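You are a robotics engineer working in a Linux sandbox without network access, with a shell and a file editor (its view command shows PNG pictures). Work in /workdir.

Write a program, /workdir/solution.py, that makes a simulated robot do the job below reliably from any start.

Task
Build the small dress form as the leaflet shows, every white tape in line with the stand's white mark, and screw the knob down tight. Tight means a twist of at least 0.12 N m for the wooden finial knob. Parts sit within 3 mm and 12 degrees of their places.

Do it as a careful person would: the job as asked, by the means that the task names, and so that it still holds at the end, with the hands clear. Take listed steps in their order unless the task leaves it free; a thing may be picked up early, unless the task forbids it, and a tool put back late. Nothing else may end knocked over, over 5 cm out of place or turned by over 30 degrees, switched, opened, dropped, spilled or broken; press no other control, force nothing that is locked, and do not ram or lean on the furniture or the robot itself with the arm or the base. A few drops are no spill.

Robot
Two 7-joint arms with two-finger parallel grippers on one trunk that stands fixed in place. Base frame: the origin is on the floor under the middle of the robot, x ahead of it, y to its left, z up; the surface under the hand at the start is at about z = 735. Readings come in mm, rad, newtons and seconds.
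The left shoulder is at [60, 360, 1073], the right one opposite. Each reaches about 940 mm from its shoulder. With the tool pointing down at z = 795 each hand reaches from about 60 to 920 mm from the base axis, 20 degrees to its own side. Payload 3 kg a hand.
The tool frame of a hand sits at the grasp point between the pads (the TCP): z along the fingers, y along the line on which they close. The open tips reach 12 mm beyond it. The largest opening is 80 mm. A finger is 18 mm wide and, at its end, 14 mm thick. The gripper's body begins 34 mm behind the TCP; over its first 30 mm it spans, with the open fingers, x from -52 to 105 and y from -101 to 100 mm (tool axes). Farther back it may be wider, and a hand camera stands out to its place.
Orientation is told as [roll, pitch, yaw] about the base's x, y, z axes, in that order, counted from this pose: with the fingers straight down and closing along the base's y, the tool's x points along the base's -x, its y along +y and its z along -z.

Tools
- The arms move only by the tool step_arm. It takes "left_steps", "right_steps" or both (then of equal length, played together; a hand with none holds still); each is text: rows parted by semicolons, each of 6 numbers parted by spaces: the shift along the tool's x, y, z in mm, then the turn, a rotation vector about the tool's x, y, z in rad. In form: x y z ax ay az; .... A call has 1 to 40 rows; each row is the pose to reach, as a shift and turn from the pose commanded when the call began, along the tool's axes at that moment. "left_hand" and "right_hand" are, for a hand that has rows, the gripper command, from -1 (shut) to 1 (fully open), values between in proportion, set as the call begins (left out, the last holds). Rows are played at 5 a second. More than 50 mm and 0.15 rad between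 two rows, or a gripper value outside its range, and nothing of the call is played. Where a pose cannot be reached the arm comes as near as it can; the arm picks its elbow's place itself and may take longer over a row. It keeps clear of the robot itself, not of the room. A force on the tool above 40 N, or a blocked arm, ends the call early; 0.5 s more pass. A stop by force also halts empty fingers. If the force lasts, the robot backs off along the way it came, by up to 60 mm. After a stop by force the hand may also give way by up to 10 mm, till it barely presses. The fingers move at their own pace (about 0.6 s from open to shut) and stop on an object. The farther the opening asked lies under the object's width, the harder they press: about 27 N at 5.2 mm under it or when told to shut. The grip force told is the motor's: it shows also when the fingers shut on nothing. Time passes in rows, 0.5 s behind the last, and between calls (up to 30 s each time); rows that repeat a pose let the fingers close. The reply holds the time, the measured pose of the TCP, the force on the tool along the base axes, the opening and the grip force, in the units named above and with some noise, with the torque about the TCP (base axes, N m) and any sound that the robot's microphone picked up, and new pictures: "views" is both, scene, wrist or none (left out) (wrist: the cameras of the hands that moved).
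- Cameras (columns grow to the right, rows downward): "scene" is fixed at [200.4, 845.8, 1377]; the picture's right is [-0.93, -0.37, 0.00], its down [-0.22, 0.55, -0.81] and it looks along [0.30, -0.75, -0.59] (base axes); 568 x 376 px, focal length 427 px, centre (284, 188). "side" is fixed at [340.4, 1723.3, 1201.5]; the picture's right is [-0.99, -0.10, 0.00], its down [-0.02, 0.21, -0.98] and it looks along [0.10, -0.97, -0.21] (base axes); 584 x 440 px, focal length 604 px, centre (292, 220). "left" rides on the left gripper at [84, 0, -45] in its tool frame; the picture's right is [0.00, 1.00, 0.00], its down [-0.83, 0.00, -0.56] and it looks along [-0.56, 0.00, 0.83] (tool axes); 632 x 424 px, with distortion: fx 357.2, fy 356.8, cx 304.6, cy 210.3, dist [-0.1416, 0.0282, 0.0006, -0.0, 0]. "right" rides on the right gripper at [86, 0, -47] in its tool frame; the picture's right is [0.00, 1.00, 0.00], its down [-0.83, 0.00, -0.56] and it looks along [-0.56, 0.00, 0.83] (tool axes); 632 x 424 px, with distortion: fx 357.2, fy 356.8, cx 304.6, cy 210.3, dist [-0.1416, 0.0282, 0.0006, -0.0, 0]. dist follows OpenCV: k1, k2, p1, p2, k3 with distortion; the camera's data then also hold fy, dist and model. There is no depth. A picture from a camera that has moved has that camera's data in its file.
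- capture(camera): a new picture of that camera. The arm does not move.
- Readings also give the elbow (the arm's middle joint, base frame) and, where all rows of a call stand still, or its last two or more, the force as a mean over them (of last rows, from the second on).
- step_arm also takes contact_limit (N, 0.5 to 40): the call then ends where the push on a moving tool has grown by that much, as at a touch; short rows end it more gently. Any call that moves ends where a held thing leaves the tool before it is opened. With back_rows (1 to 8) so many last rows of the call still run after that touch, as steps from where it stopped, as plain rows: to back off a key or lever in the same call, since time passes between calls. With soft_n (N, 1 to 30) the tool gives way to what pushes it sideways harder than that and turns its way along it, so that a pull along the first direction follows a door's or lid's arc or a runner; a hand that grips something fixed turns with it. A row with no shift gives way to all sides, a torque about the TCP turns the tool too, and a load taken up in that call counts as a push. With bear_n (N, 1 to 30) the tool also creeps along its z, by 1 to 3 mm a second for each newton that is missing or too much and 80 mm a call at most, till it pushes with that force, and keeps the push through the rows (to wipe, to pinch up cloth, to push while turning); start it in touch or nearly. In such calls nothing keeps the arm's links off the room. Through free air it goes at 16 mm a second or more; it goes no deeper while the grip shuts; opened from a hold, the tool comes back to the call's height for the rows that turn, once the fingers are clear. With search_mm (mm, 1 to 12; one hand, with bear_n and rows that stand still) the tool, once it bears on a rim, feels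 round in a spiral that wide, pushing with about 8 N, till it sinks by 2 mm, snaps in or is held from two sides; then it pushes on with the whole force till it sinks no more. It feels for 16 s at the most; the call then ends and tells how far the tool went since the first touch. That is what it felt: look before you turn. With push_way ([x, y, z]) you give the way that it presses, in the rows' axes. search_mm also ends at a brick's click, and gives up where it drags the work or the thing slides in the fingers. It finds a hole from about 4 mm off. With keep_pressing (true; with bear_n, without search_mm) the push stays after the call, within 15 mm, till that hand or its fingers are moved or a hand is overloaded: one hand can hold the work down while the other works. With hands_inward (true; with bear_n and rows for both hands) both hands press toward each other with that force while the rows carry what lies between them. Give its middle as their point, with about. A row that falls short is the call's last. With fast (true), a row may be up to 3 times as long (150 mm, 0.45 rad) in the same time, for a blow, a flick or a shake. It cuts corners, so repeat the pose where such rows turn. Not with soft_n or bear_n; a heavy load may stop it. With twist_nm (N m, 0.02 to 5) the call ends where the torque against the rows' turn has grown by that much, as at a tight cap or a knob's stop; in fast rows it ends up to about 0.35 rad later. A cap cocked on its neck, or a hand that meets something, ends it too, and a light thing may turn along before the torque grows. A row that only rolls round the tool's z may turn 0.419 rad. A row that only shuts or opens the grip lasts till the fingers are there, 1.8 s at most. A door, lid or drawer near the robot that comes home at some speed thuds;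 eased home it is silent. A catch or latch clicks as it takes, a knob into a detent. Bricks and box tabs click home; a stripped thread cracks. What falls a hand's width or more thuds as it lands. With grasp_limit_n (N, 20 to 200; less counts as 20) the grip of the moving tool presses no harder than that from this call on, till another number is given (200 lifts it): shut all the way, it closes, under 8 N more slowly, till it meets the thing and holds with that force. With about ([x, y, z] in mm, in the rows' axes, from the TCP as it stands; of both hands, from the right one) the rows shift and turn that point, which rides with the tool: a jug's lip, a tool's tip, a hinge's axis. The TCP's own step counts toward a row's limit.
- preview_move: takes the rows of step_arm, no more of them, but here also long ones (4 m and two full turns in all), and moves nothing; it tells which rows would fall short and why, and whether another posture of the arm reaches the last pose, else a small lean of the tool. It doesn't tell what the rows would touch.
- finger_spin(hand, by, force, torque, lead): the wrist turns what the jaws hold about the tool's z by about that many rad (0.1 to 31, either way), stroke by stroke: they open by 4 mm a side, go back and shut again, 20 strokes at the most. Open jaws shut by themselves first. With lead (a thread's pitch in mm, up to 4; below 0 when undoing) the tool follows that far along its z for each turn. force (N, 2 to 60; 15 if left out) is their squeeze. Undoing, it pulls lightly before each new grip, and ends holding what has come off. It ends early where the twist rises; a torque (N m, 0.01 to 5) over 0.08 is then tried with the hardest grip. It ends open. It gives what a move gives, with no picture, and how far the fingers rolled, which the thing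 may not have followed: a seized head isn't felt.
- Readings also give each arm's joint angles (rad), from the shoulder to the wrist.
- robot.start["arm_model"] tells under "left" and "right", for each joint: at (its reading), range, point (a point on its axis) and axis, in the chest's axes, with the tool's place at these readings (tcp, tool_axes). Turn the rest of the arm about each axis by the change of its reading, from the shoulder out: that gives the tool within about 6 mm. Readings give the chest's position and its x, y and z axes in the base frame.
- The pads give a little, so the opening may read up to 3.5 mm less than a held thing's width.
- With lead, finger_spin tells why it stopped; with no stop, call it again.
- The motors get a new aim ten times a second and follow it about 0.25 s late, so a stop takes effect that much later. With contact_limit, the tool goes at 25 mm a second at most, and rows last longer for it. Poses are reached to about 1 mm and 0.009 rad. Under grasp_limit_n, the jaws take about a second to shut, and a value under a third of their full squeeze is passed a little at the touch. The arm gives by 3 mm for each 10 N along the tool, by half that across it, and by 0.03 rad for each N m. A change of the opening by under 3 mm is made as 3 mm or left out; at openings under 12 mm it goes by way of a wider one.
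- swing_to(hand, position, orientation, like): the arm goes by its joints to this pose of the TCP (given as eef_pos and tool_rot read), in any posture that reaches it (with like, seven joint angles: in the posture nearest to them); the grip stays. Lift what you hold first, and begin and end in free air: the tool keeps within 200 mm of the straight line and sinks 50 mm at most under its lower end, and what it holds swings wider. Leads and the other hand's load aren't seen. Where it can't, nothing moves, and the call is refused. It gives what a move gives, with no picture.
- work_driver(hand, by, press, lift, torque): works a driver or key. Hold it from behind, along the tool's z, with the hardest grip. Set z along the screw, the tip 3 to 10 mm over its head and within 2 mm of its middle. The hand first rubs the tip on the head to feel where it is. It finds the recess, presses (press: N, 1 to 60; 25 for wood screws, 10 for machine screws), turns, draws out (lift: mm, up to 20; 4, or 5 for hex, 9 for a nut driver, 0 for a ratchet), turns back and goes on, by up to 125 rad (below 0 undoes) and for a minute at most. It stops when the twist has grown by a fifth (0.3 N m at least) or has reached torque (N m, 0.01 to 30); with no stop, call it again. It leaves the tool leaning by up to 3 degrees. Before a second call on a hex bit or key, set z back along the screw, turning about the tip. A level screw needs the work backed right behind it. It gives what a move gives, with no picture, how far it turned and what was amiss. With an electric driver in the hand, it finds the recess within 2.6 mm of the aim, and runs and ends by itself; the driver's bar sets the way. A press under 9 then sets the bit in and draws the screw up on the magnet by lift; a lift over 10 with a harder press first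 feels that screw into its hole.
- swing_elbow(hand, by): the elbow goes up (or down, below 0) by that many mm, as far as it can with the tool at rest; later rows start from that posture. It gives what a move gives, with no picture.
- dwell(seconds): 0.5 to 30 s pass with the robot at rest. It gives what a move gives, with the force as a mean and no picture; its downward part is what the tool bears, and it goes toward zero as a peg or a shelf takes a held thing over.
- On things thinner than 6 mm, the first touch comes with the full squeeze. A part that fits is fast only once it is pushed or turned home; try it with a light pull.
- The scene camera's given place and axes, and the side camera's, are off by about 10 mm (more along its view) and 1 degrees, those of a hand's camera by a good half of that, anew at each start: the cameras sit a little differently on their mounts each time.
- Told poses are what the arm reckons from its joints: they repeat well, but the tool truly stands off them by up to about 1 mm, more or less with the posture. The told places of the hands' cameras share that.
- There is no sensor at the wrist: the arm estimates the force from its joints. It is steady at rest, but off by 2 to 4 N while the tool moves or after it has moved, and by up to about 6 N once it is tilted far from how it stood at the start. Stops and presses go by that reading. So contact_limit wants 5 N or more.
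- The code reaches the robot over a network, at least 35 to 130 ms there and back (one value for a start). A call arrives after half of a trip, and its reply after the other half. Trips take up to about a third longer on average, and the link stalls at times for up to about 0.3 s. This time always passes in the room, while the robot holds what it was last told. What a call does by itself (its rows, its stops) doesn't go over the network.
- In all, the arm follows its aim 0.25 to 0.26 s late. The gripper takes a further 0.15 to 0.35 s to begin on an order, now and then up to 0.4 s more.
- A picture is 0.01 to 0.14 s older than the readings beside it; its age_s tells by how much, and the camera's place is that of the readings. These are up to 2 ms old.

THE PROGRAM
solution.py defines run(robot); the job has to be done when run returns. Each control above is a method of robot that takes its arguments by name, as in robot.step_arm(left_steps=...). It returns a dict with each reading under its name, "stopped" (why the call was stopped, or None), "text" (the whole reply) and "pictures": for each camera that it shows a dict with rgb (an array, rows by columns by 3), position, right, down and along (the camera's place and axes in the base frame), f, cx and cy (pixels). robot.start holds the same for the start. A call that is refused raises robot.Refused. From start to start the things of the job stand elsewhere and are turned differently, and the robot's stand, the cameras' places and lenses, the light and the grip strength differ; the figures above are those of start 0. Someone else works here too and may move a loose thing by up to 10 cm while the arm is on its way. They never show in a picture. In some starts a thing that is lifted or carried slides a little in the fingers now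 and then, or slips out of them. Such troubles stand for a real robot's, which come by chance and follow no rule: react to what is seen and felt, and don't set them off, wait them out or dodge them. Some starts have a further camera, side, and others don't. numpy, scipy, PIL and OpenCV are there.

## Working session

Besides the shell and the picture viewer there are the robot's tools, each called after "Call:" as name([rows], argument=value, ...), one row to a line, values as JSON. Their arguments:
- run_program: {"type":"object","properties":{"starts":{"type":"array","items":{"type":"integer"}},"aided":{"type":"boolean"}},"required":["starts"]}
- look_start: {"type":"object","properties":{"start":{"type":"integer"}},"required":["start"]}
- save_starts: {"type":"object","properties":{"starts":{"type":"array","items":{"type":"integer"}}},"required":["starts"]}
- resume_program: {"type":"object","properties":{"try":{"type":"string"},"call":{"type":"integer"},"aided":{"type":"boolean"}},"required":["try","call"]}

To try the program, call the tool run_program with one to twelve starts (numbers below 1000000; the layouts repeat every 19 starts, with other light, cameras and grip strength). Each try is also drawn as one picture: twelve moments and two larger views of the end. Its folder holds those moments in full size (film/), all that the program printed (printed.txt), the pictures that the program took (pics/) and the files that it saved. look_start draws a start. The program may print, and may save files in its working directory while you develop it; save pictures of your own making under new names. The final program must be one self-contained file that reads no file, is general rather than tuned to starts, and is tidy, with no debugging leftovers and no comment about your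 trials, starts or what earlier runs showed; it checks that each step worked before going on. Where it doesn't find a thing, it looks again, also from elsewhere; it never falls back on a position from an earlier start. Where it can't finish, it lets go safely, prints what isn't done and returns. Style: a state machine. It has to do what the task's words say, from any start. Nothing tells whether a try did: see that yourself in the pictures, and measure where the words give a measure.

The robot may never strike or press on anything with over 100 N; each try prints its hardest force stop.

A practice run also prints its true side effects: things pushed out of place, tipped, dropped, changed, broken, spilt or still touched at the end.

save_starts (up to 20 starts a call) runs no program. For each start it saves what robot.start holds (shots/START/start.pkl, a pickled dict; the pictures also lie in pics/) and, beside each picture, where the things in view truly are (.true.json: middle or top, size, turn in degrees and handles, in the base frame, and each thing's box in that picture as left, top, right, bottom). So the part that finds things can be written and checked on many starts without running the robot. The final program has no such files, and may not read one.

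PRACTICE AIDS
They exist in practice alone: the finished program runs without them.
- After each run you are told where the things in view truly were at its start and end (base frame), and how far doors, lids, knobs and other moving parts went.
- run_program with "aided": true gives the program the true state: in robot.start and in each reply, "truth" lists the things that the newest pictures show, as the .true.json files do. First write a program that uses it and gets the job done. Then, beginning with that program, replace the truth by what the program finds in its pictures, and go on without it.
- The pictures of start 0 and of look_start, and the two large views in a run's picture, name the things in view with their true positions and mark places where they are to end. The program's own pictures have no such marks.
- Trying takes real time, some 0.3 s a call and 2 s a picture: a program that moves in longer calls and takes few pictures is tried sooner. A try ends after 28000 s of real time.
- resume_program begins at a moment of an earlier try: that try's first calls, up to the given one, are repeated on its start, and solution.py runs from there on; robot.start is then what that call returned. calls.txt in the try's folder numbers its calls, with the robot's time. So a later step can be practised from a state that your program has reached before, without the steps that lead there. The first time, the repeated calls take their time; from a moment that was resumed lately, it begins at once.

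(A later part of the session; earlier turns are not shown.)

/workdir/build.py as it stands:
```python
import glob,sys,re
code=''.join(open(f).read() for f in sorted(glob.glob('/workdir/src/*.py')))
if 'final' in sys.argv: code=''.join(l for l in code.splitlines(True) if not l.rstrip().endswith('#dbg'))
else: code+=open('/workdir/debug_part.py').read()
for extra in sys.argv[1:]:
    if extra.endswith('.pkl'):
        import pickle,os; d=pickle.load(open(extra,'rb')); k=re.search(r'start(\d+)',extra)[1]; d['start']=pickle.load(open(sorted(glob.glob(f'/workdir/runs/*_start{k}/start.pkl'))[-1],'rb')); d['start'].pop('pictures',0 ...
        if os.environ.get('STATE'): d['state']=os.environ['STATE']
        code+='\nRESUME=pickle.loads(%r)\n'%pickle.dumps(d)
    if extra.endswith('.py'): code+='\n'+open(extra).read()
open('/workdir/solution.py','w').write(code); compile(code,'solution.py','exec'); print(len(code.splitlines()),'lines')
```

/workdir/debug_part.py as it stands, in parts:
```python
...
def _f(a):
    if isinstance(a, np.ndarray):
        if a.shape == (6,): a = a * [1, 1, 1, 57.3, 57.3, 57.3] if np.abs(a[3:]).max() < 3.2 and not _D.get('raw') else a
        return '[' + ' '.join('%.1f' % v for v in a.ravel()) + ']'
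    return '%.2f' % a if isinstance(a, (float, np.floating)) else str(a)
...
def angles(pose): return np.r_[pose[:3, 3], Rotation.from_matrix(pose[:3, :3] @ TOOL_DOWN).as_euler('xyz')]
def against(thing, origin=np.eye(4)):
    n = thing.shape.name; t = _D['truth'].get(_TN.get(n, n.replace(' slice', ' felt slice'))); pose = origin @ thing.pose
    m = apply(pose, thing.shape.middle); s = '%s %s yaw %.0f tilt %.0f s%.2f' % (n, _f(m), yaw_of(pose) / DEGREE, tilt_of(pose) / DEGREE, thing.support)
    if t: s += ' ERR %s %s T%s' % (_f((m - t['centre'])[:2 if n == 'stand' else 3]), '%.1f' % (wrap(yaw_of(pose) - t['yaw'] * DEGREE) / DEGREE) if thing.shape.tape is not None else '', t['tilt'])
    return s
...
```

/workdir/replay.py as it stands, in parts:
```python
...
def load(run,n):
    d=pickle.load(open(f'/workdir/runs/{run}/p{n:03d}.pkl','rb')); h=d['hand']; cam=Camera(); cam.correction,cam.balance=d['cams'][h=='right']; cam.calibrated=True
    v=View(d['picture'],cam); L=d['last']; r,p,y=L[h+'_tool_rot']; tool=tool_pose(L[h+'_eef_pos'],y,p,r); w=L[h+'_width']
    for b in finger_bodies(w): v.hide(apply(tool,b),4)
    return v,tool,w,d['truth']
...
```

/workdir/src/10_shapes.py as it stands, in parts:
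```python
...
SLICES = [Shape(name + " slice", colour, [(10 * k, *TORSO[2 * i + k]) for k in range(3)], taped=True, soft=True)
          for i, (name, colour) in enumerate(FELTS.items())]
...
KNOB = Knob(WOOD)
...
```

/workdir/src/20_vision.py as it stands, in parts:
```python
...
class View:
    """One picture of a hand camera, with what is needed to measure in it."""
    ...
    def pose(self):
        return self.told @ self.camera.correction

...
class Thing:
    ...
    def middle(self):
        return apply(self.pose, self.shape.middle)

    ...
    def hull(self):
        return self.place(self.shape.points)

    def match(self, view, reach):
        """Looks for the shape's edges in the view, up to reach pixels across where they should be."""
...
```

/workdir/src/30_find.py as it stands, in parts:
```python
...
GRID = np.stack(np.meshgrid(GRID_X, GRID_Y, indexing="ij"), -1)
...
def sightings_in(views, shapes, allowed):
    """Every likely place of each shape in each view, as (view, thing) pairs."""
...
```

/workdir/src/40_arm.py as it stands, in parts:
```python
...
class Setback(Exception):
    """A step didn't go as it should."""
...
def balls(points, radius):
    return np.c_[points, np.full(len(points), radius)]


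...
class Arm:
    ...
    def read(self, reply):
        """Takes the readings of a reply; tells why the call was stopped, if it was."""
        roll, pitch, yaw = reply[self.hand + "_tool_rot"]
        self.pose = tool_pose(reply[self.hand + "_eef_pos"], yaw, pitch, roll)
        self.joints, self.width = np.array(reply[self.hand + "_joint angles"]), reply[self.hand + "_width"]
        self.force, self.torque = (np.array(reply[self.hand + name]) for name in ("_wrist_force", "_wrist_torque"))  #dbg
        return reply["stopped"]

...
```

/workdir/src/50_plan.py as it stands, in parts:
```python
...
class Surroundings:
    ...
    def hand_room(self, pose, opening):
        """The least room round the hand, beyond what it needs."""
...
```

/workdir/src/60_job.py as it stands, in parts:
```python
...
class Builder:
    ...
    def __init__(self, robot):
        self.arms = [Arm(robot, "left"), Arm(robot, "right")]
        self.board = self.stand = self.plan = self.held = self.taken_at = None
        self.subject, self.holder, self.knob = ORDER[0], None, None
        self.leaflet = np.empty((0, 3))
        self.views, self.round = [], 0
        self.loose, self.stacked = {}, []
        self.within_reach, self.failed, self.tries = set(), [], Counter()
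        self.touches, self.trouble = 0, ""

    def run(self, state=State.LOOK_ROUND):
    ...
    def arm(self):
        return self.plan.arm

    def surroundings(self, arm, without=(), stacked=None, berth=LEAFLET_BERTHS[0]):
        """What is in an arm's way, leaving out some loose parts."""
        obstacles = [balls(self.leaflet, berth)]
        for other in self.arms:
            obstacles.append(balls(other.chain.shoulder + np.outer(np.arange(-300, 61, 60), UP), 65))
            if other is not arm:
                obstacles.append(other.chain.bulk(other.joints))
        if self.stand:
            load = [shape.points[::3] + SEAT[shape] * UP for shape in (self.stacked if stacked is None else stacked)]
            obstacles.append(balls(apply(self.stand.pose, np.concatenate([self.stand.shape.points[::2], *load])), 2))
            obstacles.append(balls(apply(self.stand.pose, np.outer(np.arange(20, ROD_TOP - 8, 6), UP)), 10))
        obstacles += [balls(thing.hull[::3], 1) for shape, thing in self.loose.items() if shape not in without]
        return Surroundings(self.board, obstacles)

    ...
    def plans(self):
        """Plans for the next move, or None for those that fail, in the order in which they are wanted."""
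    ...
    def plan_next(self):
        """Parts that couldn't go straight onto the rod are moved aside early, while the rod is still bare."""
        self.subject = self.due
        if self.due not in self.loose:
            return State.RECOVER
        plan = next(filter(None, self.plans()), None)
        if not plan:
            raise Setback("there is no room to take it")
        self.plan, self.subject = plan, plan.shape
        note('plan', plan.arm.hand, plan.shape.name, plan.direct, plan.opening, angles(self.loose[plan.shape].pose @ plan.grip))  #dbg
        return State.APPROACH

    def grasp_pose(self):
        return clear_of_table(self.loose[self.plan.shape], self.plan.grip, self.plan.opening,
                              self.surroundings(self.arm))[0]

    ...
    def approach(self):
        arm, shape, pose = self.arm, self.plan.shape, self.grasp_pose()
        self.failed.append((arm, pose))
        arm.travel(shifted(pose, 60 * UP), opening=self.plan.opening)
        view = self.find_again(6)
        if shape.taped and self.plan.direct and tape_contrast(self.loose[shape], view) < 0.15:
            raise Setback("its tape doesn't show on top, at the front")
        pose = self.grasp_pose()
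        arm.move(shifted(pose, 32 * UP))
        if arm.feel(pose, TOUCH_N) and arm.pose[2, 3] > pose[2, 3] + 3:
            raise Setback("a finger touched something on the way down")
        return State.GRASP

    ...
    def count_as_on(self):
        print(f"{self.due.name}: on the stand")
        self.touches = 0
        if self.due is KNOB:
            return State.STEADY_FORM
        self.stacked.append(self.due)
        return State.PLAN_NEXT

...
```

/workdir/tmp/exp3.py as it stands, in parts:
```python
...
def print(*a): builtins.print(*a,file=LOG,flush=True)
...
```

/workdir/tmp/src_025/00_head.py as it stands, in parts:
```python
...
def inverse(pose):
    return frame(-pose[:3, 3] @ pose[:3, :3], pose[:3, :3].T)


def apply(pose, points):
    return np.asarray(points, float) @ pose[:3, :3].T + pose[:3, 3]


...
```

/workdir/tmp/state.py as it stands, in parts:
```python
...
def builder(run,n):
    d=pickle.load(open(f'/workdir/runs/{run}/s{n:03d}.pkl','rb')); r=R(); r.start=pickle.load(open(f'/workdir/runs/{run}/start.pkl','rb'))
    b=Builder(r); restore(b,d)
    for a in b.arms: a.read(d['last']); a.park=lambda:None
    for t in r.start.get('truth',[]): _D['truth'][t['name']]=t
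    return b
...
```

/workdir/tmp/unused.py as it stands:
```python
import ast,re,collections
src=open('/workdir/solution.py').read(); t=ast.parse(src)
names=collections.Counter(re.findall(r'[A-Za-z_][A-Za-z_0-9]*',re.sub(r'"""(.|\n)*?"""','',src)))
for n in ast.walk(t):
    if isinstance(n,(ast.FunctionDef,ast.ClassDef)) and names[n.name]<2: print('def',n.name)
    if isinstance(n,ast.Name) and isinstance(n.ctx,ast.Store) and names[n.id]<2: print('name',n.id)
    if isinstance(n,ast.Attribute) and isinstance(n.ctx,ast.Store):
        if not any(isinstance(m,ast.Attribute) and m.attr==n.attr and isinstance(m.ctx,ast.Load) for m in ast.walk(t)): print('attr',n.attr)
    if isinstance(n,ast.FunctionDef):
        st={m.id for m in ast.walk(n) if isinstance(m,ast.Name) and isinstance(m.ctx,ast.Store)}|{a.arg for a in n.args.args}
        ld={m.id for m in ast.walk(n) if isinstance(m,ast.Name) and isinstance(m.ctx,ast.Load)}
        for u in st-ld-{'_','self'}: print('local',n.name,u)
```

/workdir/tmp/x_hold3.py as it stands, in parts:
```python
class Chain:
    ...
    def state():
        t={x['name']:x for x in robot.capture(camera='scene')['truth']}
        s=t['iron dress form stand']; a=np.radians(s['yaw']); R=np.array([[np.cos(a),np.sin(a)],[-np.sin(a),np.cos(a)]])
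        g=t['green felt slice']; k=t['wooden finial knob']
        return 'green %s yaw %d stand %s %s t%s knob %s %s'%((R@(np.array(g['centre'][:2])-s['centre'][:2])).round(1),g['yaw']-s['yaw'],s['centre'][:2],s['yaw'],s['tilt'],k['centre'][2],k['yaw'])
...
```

View /workdir/tmp/v.png

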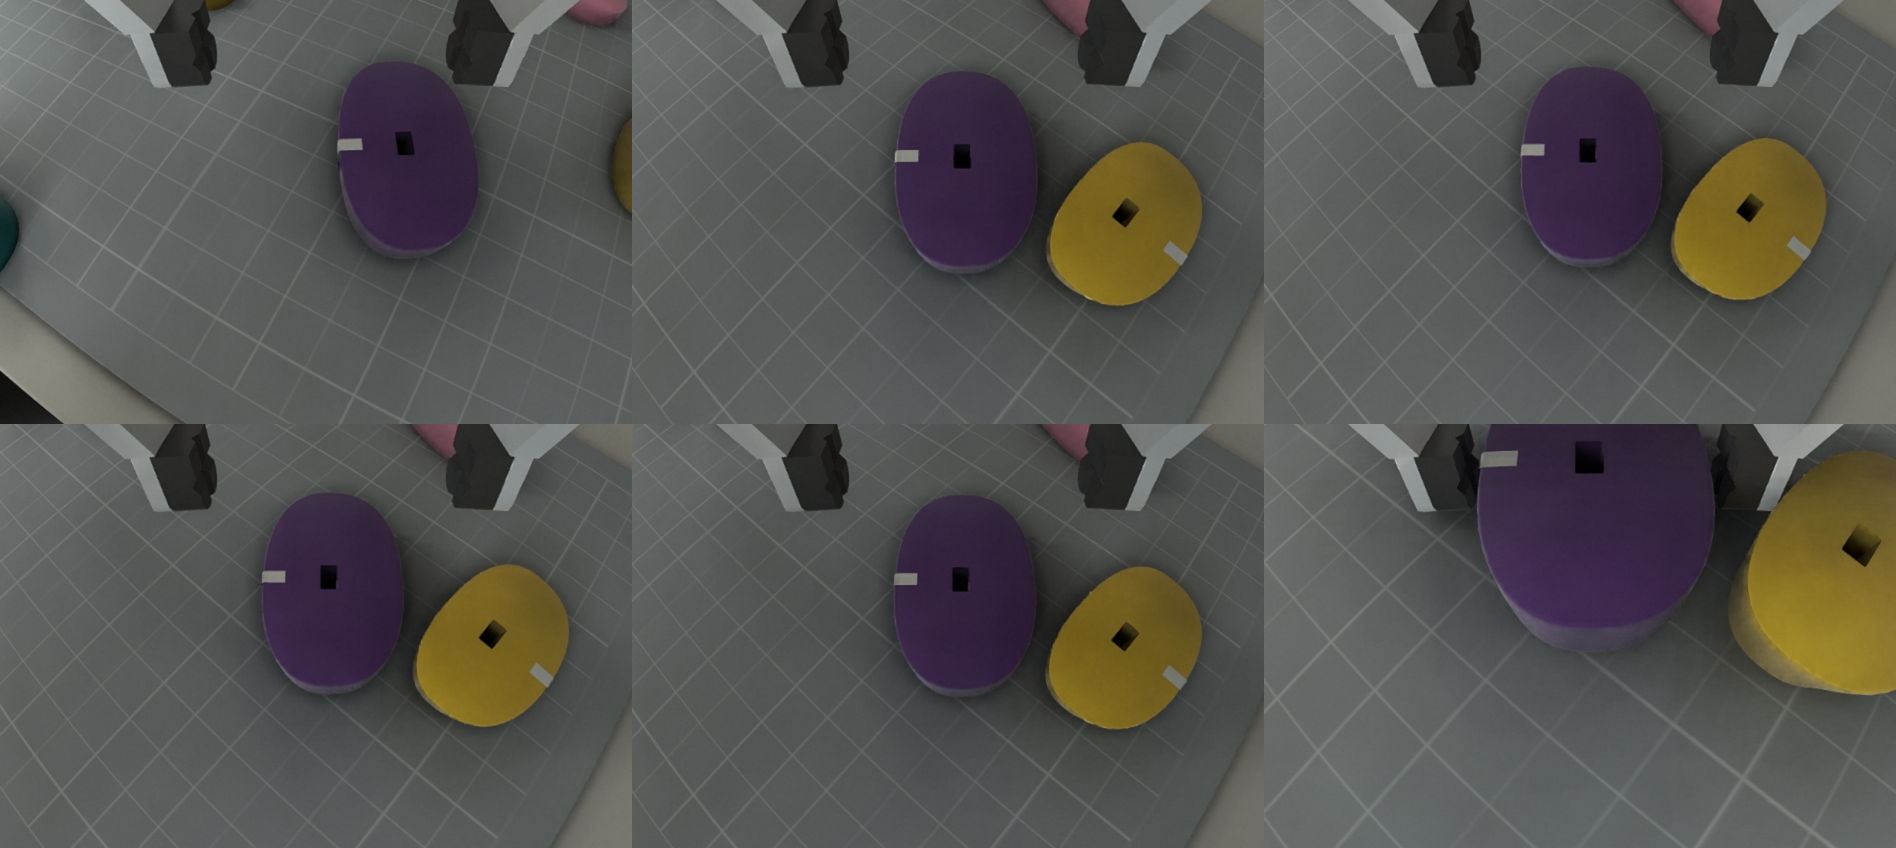

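```bash
cd /workdir; grep -c "finger touched" runs/0[345]*/printed.txt | grep -v ":0"; cat runs/0[345]*/printed.txt | grep -v "on the stand\|tight$\|is built" | sed 's/^[a-z ]*: //' | cut -c1-70 | sort | uniq -c | sort -rn | head -20; cd tmp; cat > t_room.py <<'E'
import state
from state import *
import re
for run in sorted(os.listdir('/workdir/runs')):
    if not re.match(r'0(3[0-9]|4[0-9]|5[0-9])_',run) or not os.path.exists(f'/workdir/runs/{run}/start.pkl'): continue
    L=[l.split() for l in open(f'/workdir/runs/{run}/log.txt')]
    S=[(int(w[0]),w[3],i) for i,w in enumerate(L) if len(w)==4 and w[3].isupper()]
    for (n,s,i),(m,t,j) in zip(S,S[1:]):
        if s=='APPROACH':
            b=builder(run,n)
            if not b.plan or b.plan.shape not in b.loose: continue
            room=b.surroundings(b.arm,[b.plan.shape]).hand_room(b.grasp_pose(),b.plan.opening)
            play=b.plan.opening-np.ptp(apply(inverse(b.plan.grip),b.plan.shape.points)[:,1])
            touched=any('!' in w for w in L[i:j])
            if room<5 or play<8 or touched: print(run,n,b.plan.shape.name,b.plan.direct,'room %.1f play %.0f'%(room,play),t,'touched'*touched)
E
export OMP_NUM_THREADS=1 OPENBLAS_NUM_THREADS=1; timeout 200 python t_room.py
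```

```text
runs/035_start107/printed.txt:1
runs/035_start108/printed.txt:1
runs/035_start109/printed.txt:1
runs/057_start1015/printed.txt:3
    140 it was set aside to be taken anew
     51 it isn't where it was
     17 it could only be set down aslant
     11 there is no room to take it
     10 Traceback (most recent call last):
      7 the left arm didn't get where it should: stopped (left hand): the held
      7 the left arm didn't get where it should: out of reach
      6 the right arm didn't get where it should: stopped (right hand): the he
      6     state = getattr(self, state.name.lower())()
      5 it isn't between the fingers
      4 | [('turned', 0), ('wooden', 0)] {}
      4 | [('turned', 0), ('wooden', 0)] {'neck cap': 1}
      4 state=getattr(b,state.name.lower())()
      4 it doesn't show in its place
      4   File "solution.py", line 1944, in experiment
      4                ~~~~~~~~~~~~~~~~~~~~~~~~~~~~~^^
      4 
      3 | [('turned', 0), ('wooden', 71)] {'column': 1}
      3 | [('turned', 0), ('wooden', 0)] {'knob': 1}
      3 | [('turned', 0), ('wooden', 0)] {'green slice': 1}
030_start20 50 purple slice False room 3.2 play 12 GRASP 
030_start20 66 green slice False room 2.9 play 12 GRASP 
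030_start22 104 teal slice True room 0.2 play 12 GRASP 
030_start22 131 green slice True room 3.3 play 12 GRASP 
030_start24 66 red slice False room 2.5 play 12 GRASP 
030_start25 66 knob False room 16.5 play 12 RECOVER touched
030_start33 67 pink slice False room 1.4 play 6 GRASP 
030_start33 152 blue slice True room 1.2 play 12 GRASP 
031_start19 156 orange slice True room 1.9 play 12 GRASP 
031_start25 101 purple slice True room 1.1 play 12 GRASP 
031_start27 156 yellow slice True room 23.9 play 6 GRASP 
031_start36 52 green slice False room 2.9 play 12 GRASP 
031_start43 65 red slice False room 2.5 play 12 GRASP 
034_start100 66 red slice False room 2.5 play 12 GRASP 
034_start101 99 purple slice True room 0.9 play 12 GRASP 
034_start106 217 pink slice True room 3.1 play 12 GRASP 
035_start107 106 teal slice True room 22.5 play 12 APPROACH touched
035_start108 98 knob True room -8.5 play 12 APPROACH touched
035_start109 108 teal slice True room 12.4 play 12 APPROACH touched
035_start110 86 neck cap True room 2.7 play 12 GRASP 
036_start111 67 yellow slice False room 26.2 play 6 GRASP 
036_start113 50 neck cap False room 2.7 play 12 GRASP 
036_start113 113 knob False room 1.8 play 6 RECOVER 
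036_start113 139 knob False room 1.3 play 6 RECOVER 
036_start113 165 knob False room 1.6 play 6 RECOVER 
036_start113 191 knob False room 1.6 play 6 RECOVER 
036_start113 217 knob False room 1.9 play 6 RECOVER 
036_start113 242 knob False room 1.5 play 6 RECOVER 
036_start113 268 knob False room 1.7 play 6 GIVE_UP 
037_start115 50 purple slice False room 3.2 play 12 GRASP 
037_start115 66 green slice False room 3.8 play 12 GRASP 
037_start115 82 pink slice False room 4.7 play 12 GRASP 
037_start117 105 teal slice True room 0.0 play 12 GRASP 
037_start117 123 green slice True room 2.1 play 12 GRASP 
037_start118 95 purple slice True room 0.6 play 6 GRASP 
037_start119 66 red slice False room 2.5 play 12 GRASP 
037_start120 101 purple slice True room 0.4 play 12 GRASP 
039_start113 49 neck cap False room 2.7 play 12 GRASP 
039_start113 112 yellow slice False room 14.6 play 6 GRASP 
039_start113 219 neck False room 4.7 play 12 RECOVER 
039_start114 173 column False room 2.7 play 12 GRASP 
039_start123 114 knob True room 4.5 play 12 APPROACH 
039_start123 114 knob True room 4.5 play 12 GRASP 
039_start123 306 column False room 1.7 play 12 GRASP 
040_start113 49 neck cap False room 2.7 play 12 RECOVER 
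040_start113 285 knob False room 4.9 play 12 GRASP 
041_start126 121 green slice True room 5.0 play 12 GRASP 
041_start127 50 green slice False room 2.5 play 12 RECOVER 
041_start127 76 green slice False room 0.4 play 6 GRASP 
041_start128 51 green slice False room 1.4 play 12 GRASP 
041_start128 67 pink slice False room 1.5 play 12 GRASP 
041_start128 128 purple slice True room 4.4 play 12 GRASP 
041_start130 67 yellow slice False room 22.7 play 6 RECOVER 
041_start130 92 yellow slice False room 1.5 play 6 GRASP 
041_start132 51 neck cap False room 2.7 play 12 GRASP 
041_start132 121 teal slice True room 3.9 play 12 GRASP 
041_start133 166 orange slice True room 2.1 play 12 GRASP 
046_start134 49 purple slice False room 4.3 play 12 GRASP 
046_start134 66 green slice False room 3.0 play 12 GRASP 
046_start136 109 teal slice True room 0.9 play 12 GRASP 
046_start137 67 purple slice True room 0.3 play 6 GRASP 
046_start138 50 green slice False room 3.3 play 12 GRASP 
046_start138 67 red slice False room 2.5 play 12 GRASP 
046_start139 101 purple slice True room 0.4 play 12 GRASP 
055_start144 238 pink slice True room 4.7 play 12 GRASP 
055_start145 126 green slice True room 3.9 play 12 GRASP 
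055_start147 51 green slice False room 2.9 play 12 GRASP 
055_start147 68 pink slice False room -6.1 play 12 GRASP 
056_start150 193 knob False room 0.7 play 12 GRASP 
056_start151 51 neck cap False room 2.7 play 12 GRASP 
056_start152 82 knob False room 4.8 play 12 RECOVER 
```

```bash
cd /workdir; python - <<'E'
s=open('src/60_job.py').read()
def rep(a,b):
    global s
    assert s.count(a)==1,a
    s=s.replace(a,b)
rep('''        self.touches, self.trouble = 0, ""
''','''        self.touches, self.leeway, self.trouble = 0, 0, ""
''')
rep('''        obstacles += [balls(thing.hull[::3], 1) for shape, thing in self.loose.items() if shape not in without]
''','''        obstacles += [balls(thing.hull[::3], 1 + self.leeway)
                      for shape, thing in self.loose.items() if shape not in without]
''')
rep('''        """What is in an arm's way, leaving out some loose parts."""
''','''        """What is in an arm's way, leaving out some loose parts; the rest get leeway once a finger has touched one."""
''')
rep('''        if not plan:
            raise Setback("there is no room to take it")
''','''        if not plan:
            self.leeway = 0
            raise Setback("there is no room to take it")
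''')
rep('''pose[2, 3] + 3:
            raise Setback("a finger''','''pose[2, 3] + 3:
            self.leeway += 4
            raise Setback("a finger''')
rep('''        self.touches = 0
        if self.due is KNOB''','''        self.touches = self.leeway = 0
        if self.due is KNOB''')
open('src/60_job.py','w').write(s)
E
python build.py; awk 'length>120' src/*.py | grep -v "#dbg"
```

```text
1955 lines
```

Call:
run_program(starts=[1015,143], aided=true)

```text
start 1015: the program ran to its end; ended at 778 s after 438 calls; force stops 0; side effects: none; picture: runs/058_start1015/film.png
truly, at the start (base frame, mm): iron dress form stand middle [464.0, -77.0, 869.0], turned -25.0 degrees; turned column middle [328.0, -164.0, 761.0], turned 102.0 degrees; purple felt slice middle [371.0, -358.0, 751.0], turned -152.0 degrees; blue felt slice middle [505.0, 296.0, 751.0], turned 15.0 degrees; teal felt slice middle [263.0, -210.0, 751.0], turned 96.0 degrees; green felt slice middle [492.0, 54.0, 751.0], turned 156.0 degrees; yellow felt slice middle [451.0, -499.0, 751.0], turned -3.0 degrees; orange felt slice middle [279.0, 74.0, 751.0], turned -46.0 degrees; red felt slice middle [295.0, 240.0, 751.0], turned -33.0 degrees; pink felt slice middle [563.0, -420.0, 752.0], turned 72.0 degrees; cream felt neck middle [579.0, -555.0, 749.0], turned 148.0 degrees; brass neck cap middle [445.0, -239.0, 746.0], turned 27.0 degrees; wooden finial knob middle [425.0, -182.0, 756.0], turned 32.0 degrees; dress form project board middle [436.0, -125.0, 738.0], turned -90.0 degrees; dress form leaflet middle [785.0, -13.0, 868.0], turned -88.0 degrees
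truly, at the end (base frame, mm): iron dress form stand middle [463.0, -77.0, 869.0], turned -24.0 degrees; turned column middle [463.0, -77.0, 779.0], turned 36.0 degrees; purple felt slice middle [464.0, -75.0, 809.0], turned -25.0 degrees; blue felt slice middle [464.0, -75.0, 829.0], turned -25.0 degrees; teal felt slice middle [464.0, -76.0, 849.0], turned -24.0 degrees; green felt slice middle [463.0, -77.0, 869.0], turned -24.0 degrees; yellow felt slice middle [462.0, -80.0, 889.0], turned -27.0 degrees; orange felt slice middle [461.0, -81.0, 909.0], turned -27.0 degrees; red felt slice middle [461.0, -81.0, 929.0], turned -27.0 degrees; pink felt slice middle [463.0, -78.0, 950.0], turned -27.0 degrees; cream felt neck middle [464.0, -76.0, 969.0], turned -59.0 degrees; brass neck cap middle [463.0, -77.0, 982.0], turned -15.0 degrees; wooden finial knob middle [463.0, -77.0, 1003.0], turned 58.0 degrees
green slice: it was set aside to be taken anew
column: on the stand
purple slice: on the stand
blue slice: it isn't between the fingers
blue slice: on the stand
teal slice: on the stand
green slice: on the stand
yellow slice: on the stand
orange slice: on the stand
red slice: on the stand
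pink slice: on the stand
neck: on the stand
neck cap: on the stand
knob: on the stand
knob: tight
The dress form is built.

start 143: the program ran to its end; ended at 833 s after 451 calls; force stops 0; side effects: none; picture: runs/058_start143/film.png
truly, at the start (base frame, mm): iron dress form stand middle [578.0, -181.0, 869.0], turned 167.0 degrees; turned column middle [415.0, -301.0, 761.0], turned 51.0 degrees; purple felt slice middle [536.0, -653.0, 751.0], turned 175.0 degrees; blue felt slice middle [411.0, -200.0, 751.0], turned -76.0 degrees; teal felt slice middle [488.0, -374.0, 751.0], turned -9.0 degrees; green felt slice middle [727.0, -172.0, 751.0], turned -113.0 degrees; yellow felt slice middle [424.0, -736.0, 751.0], turned 157.0 degrees; orange felt slice middle [622.0, 92.0, 751.0], turned 171.0 degrees; red felt slice middle [485.0, 111.0, 751.0], turned 119.0 degrees; pink felt slice middle [739.0, -547.0, 752.0], turned -148.0 degrees; cream felt neck middle [606.0, -750.0, 749.0], turned -126.0 degrees; brass neck cap middle [447.0, -90.0, 746.0], turned -49.0 degrees; wooden finial knob middle [486.0, -32.0, 756.0], turned -78.0 degrees; dress form project board middle [573.0, -315.0, 738.0], turned -90.0 degrees
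truly, at the end (base frame, mm): iron dress form stand middle [576.0, -180.0, 869.0], turned 163.0 degrees; turned column middle [576.0, -180.0, 779.0], turned 152.0 degrees; purple felt slice middle [576.0, -182.0, 809.0], turned 163.0 degrees; blue felt slice middle [576.0, -182.0, 829.0], turned 163.0 degrees; teal felt slice middle [576.0, -181.0, 849.0], turned 163.0 degrees; green felt slice middle [576.0, -180.0, 869.0], turned 163.0 degrees; yellow felt slice middle [577.0, -177.0, 889.0], turned 164.0 degrees; orange felt slice middle [578.0, -176.0, 909.0], turned 164.0 degrees; red felt slice middle [577.0, -176.0, 929.0], turned 165.0 degrees; pink felt slice middle [577.0, -179.0, 950.0], turned 164.0 degrees; cream felt neck middle [576.0, -180.0, 969.0], turned -136.0 degrees; brass neck cap middle [576.0, -180.0, 982.0], turned 27.0 degrees; wooden finial knob middle [576.0, -180.0, 1003.0], turned 41.0 degrees
green slice: it was set aside to be taken anew
column: it isn't where it was
column: on the stand
purple slice: on the stand
blue slice: on the stand
teal slice: on the stand
green slice: on the stand
yellow slice: on the stand
orange slice: on the stand
red slice: on the stand
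pink slice: on the stand
neck: on the stand
neck cap: on the stand
knob: on the stand
knob: tight
The dress form is built.
```

```bash
cd /workdir/tmp; grep -a "PLAN_NEXT\|plan " ../runs/058_start1015/log.txt | head -8 | cut -c1-100; cat > t_lee.py <<'E'
import state,json
from state import *
from PIL import Image
L=[l.split() for l in open('/workdir/runs/058_start1015/log.txt')]
n=[int(w[0]) for w in L if w[3:7]==['plan','right','purple','slice'] or w[3:7]==['plan','left','purple','slice']][0]
b=builder('058_start1015',n); b.plan=None
d=json.load(open('/workdir/runs/057_start1015/pics/137_right.json')); d['rgb']=np.array(Image.open('/workdir/runs/057_start1015/pics/137_right.png'))[...,:3]
v=View(d,b.arms[1].camera)
for view,t in sightings_in([v],[SLICES[0],SLICES[4]],np.ones(GRID.shape[:2],bool)):
    print(against(t), 'was',b.loose[t.shape].middle.round(1)); b.loose[t.shape]=t
for lee in (0,4,8):
    b.leeway=lee; b.within_reach.clear()
    p=next(filter(None,b.plans()),None); b.plan=p
    b.leeway=0
    print(lee,p and (p.arm.hand,p.shape.name,p.direct,round(p.opening),state._f(state.angles(b.loose[p.shape].pose@p.grip)),'room %.1f'%b.surroundings(p.arm,[p.shape]).hand_room(b.grasp_pose(),p.opening)))
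E
export OMP_NUM_THREADS=1 OPENBLAS_NUM_THREADS=1; timeout 200 python t_lee.py
```

```text
 49   88   81 PLAN_NEXT
 49   88   82 plan left green slice False 53.80 [491.0 53.8 754.5 -0.0 0.0 155.7]
 66  144  112 PLAN_NEXT
 66  144  115 plan left column True 46.00 [327.0 -163.4 772.0 -0.0 0.0 -0.8]
 84  176  136 PLAN_NEXT
 84  176  136 plan right purple slice True 67.20 [375.2 -355.9 754.5 -0.0 14.0 28.1]
104  203  157 PLAN_NEXT
104  203  157 plan left blue slice True 66.20 [509.9 296.9 754.6 0.0 0.0 15.2]
purple slice [429.2 -435.8 751.0] yaw -140 tilt 0 s0.95 ERR [58.2 -77.8 -0.0] 11.9 T0 was [ 369.9 -358.7  751. ]
yellow slice [449.6 -499.4 751.0] yaw -3 tilt 0 s0.92 ERR [-1.4 -0.4 -0.0] 0.0 T0 was [ 450.1 -499.3  751. ]
0 ('right', 'purple slice', True, 67, '[433.8 -431.9 754.5 0.0 14.0 40.0]', 'room 1.8')
4 ('right', 'purple slice', False, 74, '[429.2 -435.8 754.5 -0.0 -0.0 -110.1]', 'room 12.8')
8 ('right', 'purple slice', False, 74, '[429.2 -435.8 754.5 -0.0 -0.0 -110.1]', 'room 12.8')
```

```bash
cd /workdir; python build.py final; awk 'length>120' solution.py; python tmp/unused.py | grep -v "^def"; grep -n -i "dbg\|note(\|snapshot\|open(\|pickle\|truth\|trial\|start [0-9]" solution.py; cp solution.py tmp/final_v4.py
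```

```text
1858 lines
```

Call:
run_program(starts=[1022,1023,1024,1025,1026,1027,1028,1029])

```text
start 1022: the program ran to its end; ended at 776 s after 422 calls; force stops 0; side effects: none; picture: runs/059_start1022/film.png
truly, at the start (base frame, mm): iron dress form stand middle [469.0, -36.0, 869.0], turned -75.0 degrees; turned column middle [427.0, 174.0, 761.0], turned 119.0 degrees; purple felt slice middle [494.0, -236.0, 751.0], turned 66.0 degrees; blue felt slice middle [510.0, 401.0, 751.0], turned -93.0 degrees; teal felt slice middle [397.0, -272.0, 751.0], turned -84.0 degrees; green felt slice middle [644.0, -42.0, 751.0], turned 177.0 degrees; yellow felt slice middle [409.0, -449.0, 751.0], turned -22.0 degrees; orange felt slice middle [348.0, 145.0, 751.0], turned 3.0 degrees; red felt slice middle [337.0, 311.0, 751.0], turned 2.0 degrees; pink felt slice middle [593.0, -299.0, 752.0], turned 109.0 degrees; cream felt neck middle [523.0, -452.0, 749.0], turned -87.0 degrees; brass neck cap middle [508.0, 129.0, 746.0], turned 83.0 degrees; wooden finial knob middle [318.0, -92.0, 756.0], turned -1.0 degrees; dress form leaflet middle [837.0, 187.0, 868.0], turned -85.0 degrees; dress form project board middle [482.0, -22.0, 738.0], turned -89.0 degrees
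truly, at the end (base frame, mm): iron dress form stand middle [469.0, -38.0, 869.0], turned -81.0 degrees; turned column middle [469.0, -38.0, 779.0], turned 12.0 degrees; purple felt slice middle [470.0, -38.0, 809.0], turned -81.0 degrees; blue felt slice middle [471.0, -38.0, 829.0], turned -81.0 degrees; teal felt slice middle [470.0, -38.0, 849.0], turned -81.0 degrees; green felt slice middle [469.0, -38.0, 869.0], turned -80.0 degrees; yellow felt slice middle [466.0, -39.0, 889.0], turned -80.0 degrees; orange felt slice middle [465.0, -39.0, 909.0], turned -79.0 degrees; red felt slice middle [465.0, -39.0, 929.0], turned -81.0 degrees; pink felt slice middle [468.0, -38.0, 950.0], turned -81.0 degrees; cream felt neck middle [469.0, -38.0, 968.0], turned 43.0 degrees; brass neck cap middle [469.0, -38.0, 982.0], turned 141.0 degrees; wooden finial knob middle [469.0, -38.0, 1003.0], turned 40.0 degrees
column: on the stand
purple slice: on the stand
blue slice: on the stand
teal slice: on the stand
green slice: on the stand
yellow slice: on the stand
orange slice: on the stand
red slice: on the stand
pink slice: on the stand
neck: on the stand
neck cap: on the stand
knob: on the stand
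knob: tight
The dress form is built.

start 1023: the program ran to its end; ended at 1005 s after 551 calls; force stops 0; side effects: none; picture: runs/059_start1023/film.png
truly, at the start (base frame, mm): iron dress form stand middle [524.0, -34.0, 869.0], turned 171.0 degrees; turned column middle [327.0, -192.0, 761.0], turned 156.0 degrees; purple felt slice middle [435.0, -245.0, 751.0], turned -119.0 degrees; blue felt slice middle [573.0, 409.0, 751.0], turned -35.0 degrees; teal felt slice middle [343.0, -71.0, 751.0], turned 124.0 degrees; green felt slice middle [529.0, 71.0, 751.0], turned -10.0 degrees; yellow felt slice middle [343.0, -454.0, 750.0], turned 43.0 degrees; orange felt slice middle [416.0, 177.0, 751.0], turned -159.0 degrees; red felt slice middle [406.0, 406.0, 751.0], turned 36.0 degrees; pink felt slice middle [633.0, -343.0, 752.0], turned -28.0 degrees; cream felt neck middle [467.0, -379.0, 749.0], turned -72.0 degrees; brass neck cap middle [504.0, 145.0, 746.0], turned 14.0 degrees; wooden finial knob middle [308.0, -332.0, 756.0], turned -155.0 degrees; dress form project board middle [475.0, -10.0, 738.0], turned -90.0 degrees; dress form leaflet middle [805.0, 114.0, 868.0], turned -91.0 degrees
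truly, at the end (base frame, mm): iron dress form stand middle [524.0, -34.0, 869.0], turned 169.0 degrees; turned column middle [524.0, -33.0, 779.0], turned 94.0 degrees; purple felt slice middle [524.0, -35.0, 809.0], turned 170.0 degrees; blue felt slice middle [524.0, -35.0, 829.0], turned 169.0 degrees; teal felt slice middle [524.0, -35.0, 849.0], turned 169.0 degrees; green felt slice middle [525.0, -33.0, 869.0], turned 169.0 degrees; yellow felt slice middle [525.0, -30.0, 889.0], turned 170.0 degrees; orange felt slice middle [525.0, -29.0, 909.0], turned 169.0 degrees; red felt slice middle [525.0, -29.0, 929.0], turned 170.0 degrees; pink felt slice middle [525.0, -32.0, 950.0], turned 169.0 degrees; cream felt neck middle [524.0, -33.0, 969.0], turned -81.0 degrees; brass neck cap middle [524.0, -34.0, 982.0], turned 112.0 degrees; wooden finial knob middle [524.0, -34.0, 1003.0], turned -167.0 degrees
green slice: it was set aside to be taken anew
yellow slice: it was set aside to be taken anew
column: on the stand
purple slice: on the stand
blue slice: the left arm didn't get where it should: stopped (left hand): the held thing left the tool; the commanded pose is now the measured one
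blue slice: on the stand
teal slice: on the stand
green slice: on the stand
yellow slice: the right arm didn't get where it should: stopped (right hand): the held thing left the tool; the commanded pose is now the measured one
yellow slice: it isn't where it was
yellow slice: on the stand
orange slice: on the stand
red slice: on the stand
pink slice: on the stand
neck: on the stand
neck cap: on the stand
knob: on the stand
knob: tight
The dress form is built.

start 1024: the program ran to its end; ended at 876 s after 479 calls; force stops 0; side effects: none; picture: runs/059_start1024/film.png
truly, at the start (base frame, mm): iron dress form stand middle [401.0, 207.0, 869.0], turned -178.0 degrees; turned column middle [494.0, 334.0, 761.0], turned 80.0 degrees; purple felt slice middle [531.0, -347.0, 751.0], turned -141.0 degrees; blue felt slice middle [662.0, 352.0, 751.0], turned 168.0 degrees; teal felt slice middle [372.0, -170.0, 751.0], turned -123.0 degrees; green felt slice middle [682.0, 169.0, 751.0], turned -108.0 degrees; yellow felt slice middle [393.0, -314.0, 751.0], turned -167.0 degrees; orange felt slice middle [533.0, 77.0, 751.0], turned 14.0 degrees; red felt slice middle [409.0, 366.0, 751.0], turned 155.0 degrees; pink felt slice middle [702.0, -372.0, 752.0], turned 18.0 degrees; cream felt neck middle [416.0, -3.0, 749.0], turned -91.0 degrees; brass neck cap middle [347.0, -20.0, 746.0], turned -58.0 degrees; wooden finial knob middle [381.0, -78.0, 756.0], turned -88.0 degrees; dress form leaflet middle [868.0, 94.0, 868.0], turned -98.0 degrees; dress form project board middle [529.0, -31.0, 738.0], turned -90.0 degrees
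truly, at the end (base frame, mm): iron dress form stand middle [401.0, 208.0, 869.0], turned 179.0 degrees; turned column middle [401.0, 207.0, 779.0], turned -49.0 degrees; purple felt slice middle [401.0, 206.0, 809.0], turned 179.0 degrees; blue felt slice middle [401.0, 206.0, 829.0], turned 178.0 degrees; teal felt slice middle [401.0, 206.0, 849.0], turned 179.0 degrees; green felt slice middle [401.0, 208.0, 869.0], turned 179.0 degrees; yellow felt slice middle [401.0, 211.0, 889.0], turned -178.0 degrees; orange felt slice middle [401.0, 212.0, 909.0], turned -180.0 degrees; red felt slice middle [401.0, 212.0, 929.0], turned -180.0 degrees; pink felt slice middle [401.0, 209.0, 950.0], turned -180.0 degrees; cream felt neck middle [401.0, 208.0, 969.0], turned -60.0 degrees; brass neck cap middle [401.0, 208.0, 982.0], turned -162.0 degrees; wooden finial knob middle [401.0, 208.0, 1003.0], turned -89.0 degrees
blue slice: it was set aside to be taken anew
green slice: it was set aside to be taken anew
column: it isn't where it was
column: on the stand
purple slice: on the stand
blue slice: on the stand
teal slice: on the stand
green slice: on the stand
yellow slice: on the stand
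orange slice: on the stand
red slice: on the stand
pink slice: on the stand
neck: on the stand
neck cap: on the stand
knob: on the stand
knob: tight
The dress form is built.

start 1025: the program ran to its end; ended at 824 s after 460 calls; force stops 0; side effects: none; picture: runs/059_start1025/film.png
truly, at the start (base frame, mm): iron dress form stand middle [570.0, -60.0, 869.0], turned -90.0 degrees; turned column middle [478.0, 37.0, 761.0], turned 21.0 degrees; purple felt slice middle [436.0, -291.0, 751.0], turned -173.0 degrees; blue felt slice middle [505.0, 332.0, 751.0], turned -79.0 degrees; teal felt slice middle [452.0, -72.0, 751.0], turned 146.0 degrees; green felt slice middle [657.0, 277.0, 751.0], turned -10.0 degrees; yellow felt slice middle [476.0, -519.0, 749.0], turned 119.0 degrees; orange felt slice middle [551.0, 204.0, 751.0], turned -59.0 degrees; red felt slice middle [370.0, 261.0, 751.0], turned 51.0 degrees; pink felt slice middle [628.0, -375.0, 752.0], turned -157.0 degrees; cream felt neck middle [581.0, -506.0, 747.0], turned -23.0 degrees; brass neck cap middle [550.0, 28.0, 746.0], turned -76.0 degrees; wooden finial knob middle [369.0, -50.0, 756.0], turned 71.0 degrees; dress form project board middle [525.0, -60.0, 738.0], turned -90.0 degrees; dress form leaflet middle [864.0, 89.0, 868.0], turned -83.0 degrees
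truly, at the end (base frame, mm): iron dress form stand middle [570.0, -59.0, 869.0], turned -90.0 degrees; turned column middle [570.0, -60.0, 779.0], turned -60.0 degrees; purple felt slice middle [572.0, -60.0, 809.0], turned -90.0 degrees; blue felt slice middle [571.0, -59.0, 829.0], turned -90.0 degrees; teal felt slice middle [571.0, -60.0, 849.0], turned -90.0 degrees; green felt slice middle [570.0, -59.0, 869.0], turned -89.0 degrees; yellow felt slice middle [567.0, -59.0, 889.0], turned -91.0 degrees; orange felt slice middle [565.0, -59.0, 909.0], turned -91.0 degrees; red felt slice middle [565.0, -59.0, 929.0], turned -92.0 degrees; pink felt slice middle [569.0, -59.0, 950.0], turned -92.0 degrees; cream felt neck middle [570.0, -59.0, 969.0], turned -28.0 degrees; brass neck cap middle [570.0, -59.0, 982.0], turned -74.0 degrees; wooden finial knob middle [570.0, -59.0, 1003.0], turned -158.0 degrees
neck cap: it was set aside to be taken anew
column: on the stand
purple slice: on the stand
blue slice: it isn't where it was
red slice: it was set aside to be taken anew
blue slice: on the stand
teal slice: on the stand
green slice: on the stand
yellow slice: on the stand
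orange slice: on the stand
red slice: on the stand
pink slice: on the stand
neck: on the stand
neck cap: on the stand
knob: on the stand
knob: tight
The dress form is built.

start 1026: the program ran to its end; ended at 783 s after 429 calls; force stops 0; side effects: none; picture: runs/059_start1026/film.png
truly, at the start (base frame, mm): iron dress form stand middle [506.0, 8.0, 869.0], turned 112.0 degrees; turned column middle [304.0, 66.0, 761.0], turned 7.0 degrees; purple felt slice middle [539.0, -356.0, 751.0], turned 49.0 degrees; blue felt slice middle [514.0, 455.0, 751.0], turned 132.0 degrees; teal felt slice middle [352.0, -81.0, 751.0], turned -143.0 degrees; green felt slice middle [566.0, 321.0, 751.0], turned 99.0 degrees; yellow felt slice middle [349.0, -325.0, 751.0], turned 66.0 degrees; orange felt slice middle [487.0, 231.0, 751.0], turned 9.0 degrees; red felt slice middle [361.0, 323.0, 751.0], turned -137.0 degrees; pink felt slice middle [626.0, -179.0, 752.0], turned -137.0 degrees; cream felt neck middle [504.0, 118.0, 749.0], turned -4.0 degrees; brass neck cap middle [487.0, 162.0, 746.0], turned -101.0 degrees; wooden finial knob middle [449.0, -110.0, 756.0], turned -5.0 degrees; dress form project board middle [482.0, 45.0, 738.0], turned -89.0 degrees; dress form leaflet middle [870.0, 186.0, 868.0], turned -105.0 degrees
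truly, at the end (base frame, mm): iron dress form stand middle [506.0, 7.0, 869.0], turned 111.0 degrees; turned column middle [506.0, 8.0, 779.0], turned 59.0 degrees; purple felt slice middle [504.0, 7.0, 809.0], turned 112.0 degrees; blue felt slice middle [504.0, 7.0, 829.0], turned 110.0 degrees; teal felt slice middle [505.0, 7.0, 849.0], turned 112.0 degrees; green felt slice middle [506.0, 8.0, 869.0], turned 111.0 degrees; yellow felt slice middle [509.0, 9.0, 889.0], turned 110.0 degrees; orange felt slice middle [510.0, 9.0, 909.0], turned 110.0 degrees; red felt slice middle [510.0, 9.0, 929.0], turned 110.0 degrees; pink felt slice middle [507.0, 8.0, 950.0], turned 110.0 degrees; cream felt neck middle [506.0, 8.0, 968.0], turned 1.0 degrees; brass neck cap middle [506.0, 7.0, 982.0], turned -148.0 degrees; wooden finial knob middle [506.0, 7.0, 1003.0], turned 101.0 degrees
column: on the stand
purple slice: on the stand
blue slice: on the stand
teal slice: on the stand
green slice: on the stand
yellow slice: on the stand
orange slice: on the stand
red slice: it isn't where it was
red slice: on the stand
pink slice: on the stand
neck: on the stand
neck cap: on the stand
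knob: on the stand
knob: tight
The dress form is built.

start 1027: the program ran to its end; ended at 818 s after 445 calls; force stops 0; side effects: none; picture: runs/059_start1027/film.png
truly, at the start (base frame, mm): iron dress form stand middle [329.0, 39.0, 869.0], turned 179.0 degrees; turned column middle [369.0, 211.0, 761.0], turned -43.0 degrees; purple felt slice middle [454.0, 12.0, 751.0], turned 105.0 degrees; blue felt slice middle [455.0, 312.0, 751.0], turned 173.0 degrees; teal felt slice middle [471.0, -183.0, 751.0], turned 156.0 degrees; green felt slice middle [591.0, 48.0, 751.0], turned 84.0 degrees; yellow felt slice middle [395.0, -405.0, 750.0], turned 141.0 degrees; orange felt slice middle [566.0, 414.0, 751.0], turned 78.0 degrees; red felt slice middle [326.0, 461.0, 751.0], turned -136.0 degrees; pink felt slice middle [574.0, -53.0, 752.0], turned 40.0 degrees; cream felt neck middle [343.0, -326.0, 749.0], turned 173.0 degrees; brass neck cap middle [321.0, 357.0, 746.0], turned 18.0 degrees; wooden finial knob middle [269.0, -295.0, 756.0], turned 30.0 degrees; dress form leaflet middle [794.0, 174.0, 868.0], turned -103.0 degrees; dress form project board middle [425.0, 40.0, 738.0], turned -90.0 degrees
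truly, at the end (base frame, mm): iron dress form stand middle [330.0, 39.0, 869.0], turned 176.0 degrees; turned column middle [330.0, 39.0, 779.0], turned 12.0 degrees; purple felt slice middle [330.0, 37.0, 809.0], turned 176.0 degrees; blue felt slice middle [330.0, 37.0, 829.0], turned 176.0 degrees; teal felt slice middle [330.0, 38.0, 849.0], turned 176.0 degrees; green felt slice middle [330.0, 39.0, 869.0], turned 176.0 degrees; yellow felt slice middle [330.0, 42.0, 889.0], turned 176.0 degrees; orange felt slice middle [330.0, 44.0, 909.0], turned 176.0 degrees; red felt slice middle [330.0, 44.0, 929.0], turned 176.0 degrees; pink felt slice middle [330.0, 40.0, 950.0], turned 176.0 degrees; cream felt neck middle [330.0, 39.0, 969.0], turned -121.0 degrees; brass neck cap middle [330.0, 39.0, 982.0], turned 32.0 degrees; wooden finial knob middle [330.0, 39.0, 1003.0], turned -177.0 degrees
purple slice: it was set aside to be taken anew
green slice: it was set aside to be taken anew
column: on the stand
purple slice: on the stand
blue slice: on the stand
teal slice: on the stand
green slice: on the stand
yellow slice: on the stand
orange slice: on the stand
red slice: on the stand
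pink slice: on the stand
neck: on the stand
neck cap: on the stand
knob: on the stand
knob: tight
The dress form is built.

start 1028: the program ran to its end; ended at 810 s after 441 calls; force stops 0; side effects: none; picture: runs/059_start1028/film.png
truly, at the start (base frame, mm): iron dress form stand middle [520.0, -60.0, 869.0], turned -90.0 degrees; turned column middle [403.0, -127.0, 761.0], turned 164.0 degrees; purple felt slice middle [479.0, -455.0, 751.0], turned 36.0 degrees; blue felt slice middle [537.0, 318.0, 751.0], turned -125.0 degrees; teal felt slice middle [382.0, -229.0, 751.0], turned 56.0 degrees; green felt slice middle [600.0, 122.0, 751.0], turned 40.0 degrees; yellow felt slice middle [376.0, -447.0, 751.0], turned 71.0 degrees; orange felt slice middle [336.0, 135.0, 751.0], turned 124.0 degrees; red felt slice middle [329.0, -21.0, 751.0], turned 9.0 degrees; pink felt slice middle [633.0, -182.0, 752.0], turned 161.0 degrees; cream felt neck middle [291.0, -369.0, 748.0], turned 133.0 degrees; brass neck cap middle [414.0, 23.0, 746.0], turned -88.0 degrees; wooden finial knob middle [519.0, -150.0, 756.0], turned 89.0 degrees; dress form project board middle [475.0, -60.0, 738.0], turned -90.0 degrees
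truly, at the end (base frame, mm): iron dress form stand middle [519.0, -59.0, 869.0], turned -95.0 degrees; turned column middle [518.0, -59.0, 779.0], turned 171.0 degrees; purple felt slice middle [520.0, -59.0, 809.0], turned -94.0 degrees; blue felt slice middle [520.0, -60.0, 829.0], turned -96.0 degrees; teal felt slice middle [520.0, -60.0, 849.0], turned -95.0 degrees; green felt slice middle [518.0, -59.0, 869.0], turned -94.0 degrees; yellow felt slice middle [515.0, -59.0, 889.0], turned -94.0 degrees; orange felt slice middle [514.0, -59.0, 909.0], turned -95.0 degrees; red felt slice middle [514.0, -59.0, 929.0], turned -94.0 degrees; pink felt slice middle [517.0, -60.0, 950.0], turned -95.0 degrees; cream felt neck middle [519.0, -60.0, 969.0], turned -164.0 degrees; brass neck cap middle [519.0, -59.0, 982.0], turned -142.0 degrees; wooden finial knob middle [519.0, -59.0, 1003.0], turned -147.0 degrees
neck: it was set aside to be taken anew
knob: it was set aside to be taken anew
column: on the stand
purple slice: on the stand
blue slice: on the stand
teal slice: on the stand
green slice: on the stand
yellow slice: on the stand
orange slice: on the stand
red slice: on the stand
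pink slice: on the stand
neck: on the stand
neck cap: on the stand
knob: on the stand
knob: tight
The dress form is built.

start 1029: the program ran to its end; ended at 779 s after 428 calls; force stops 0; side effects: none; picture: runs/059_start1029/film.png
truly, at the start (base frame, mm): iron dress form stand middle [472.0, 73.0, 869.0], turned -166.0 degrees; turned column middle [403.0, 434.0, 761.0], turned -24.0 degrees; purple felt slice middle [274.0, -266.0, 751.0], turned 6.0 degrees; blue felt slice middle [523.0, 433.0, 751.0], turned 57.0 degrees; teal felt slice middle [391.0, -212.0, 751.0], turned 4.0 degrees; green felt slice middle [563.0, 282.0, 751.0], turned 27.0 degrees; yellow felt slice middle [381.0, -133.0, 751.0], turned 2.0 degrees; orange felt slice middle [302.0, 168.0, 751.0], turned -57.0 degrees; red felt slice middle [304.0, 360.0, 751.0], turned 157.0 degrees; pink felt slice middle [554.0, -121.0, 752.0], turned 22.0 degrees; cream felt neck middle [447.0, -433.0, 749.0], turned -68.0 degrees; brass neck cap middle [292.0, 54.0, 746.0], turned -155.0 degrees; wooden finial knob middle [348.0, 59.0, 756.0], turned -143.0 degrees; dress form leaflet middle [748.0, 162.0, 868.0], turned -93.0 degrees; dress form project board middle [423.0, 1.0, 738.0], turned -90.0 degrees
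truly, at the end (base frame, mm): iron dress form stand middle [472.0, 73.0, 869.0], turned -168.0 degrees; turned column middle [472.0, 73.0, 779.0], turned -108.0 degrees; purple felt slice middle [473.0, 71.0, 809.0], turned -168.0 degrees; blue felt slice middle [472.0, 71.0, 829.0], turned -165.0 degrees; teal felt slice middle [472.0, 72.0, 849.0], turned -167.0 degrees; green felt slice middle [472.0, 73.0, 869.0], turned -168.0 degrees; yellow felt slice middle [471.0, 76.0, 889.0], turned -169.0 degrees; orange felt slice middle [471.0, 78.0, 909.0], turned -168.0 degrees; red felt slice middle [471.0, 78.0, 929.0], turned -168.0 degrees; pink felt slice middle [472.0, 75.0, 950.0], turned -168.0 degrees; cream felt neck middle [472.0, 73.0, 969.0], turned 104.0 degrees; brass neck cap middle [472.0, 73.0, 982.0], turned -79.0 degrees; wooden finial knob middle [472.0, 73.0, 1003.0], turned 170.0 degrees
column: on the stand
purple slice: on the stand
blue slice: on the stand
teal slice: on the stand
green slice: on the stand
yellow slice: on the stand
orange slice: on the stand
red slice: it was set aside to be taken anew
red slice: on the stand
pink slice: on the stand
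neck: on the stand
neck cap: on the stand
knob: on the stand
knob: tight
The dress form is built.
```

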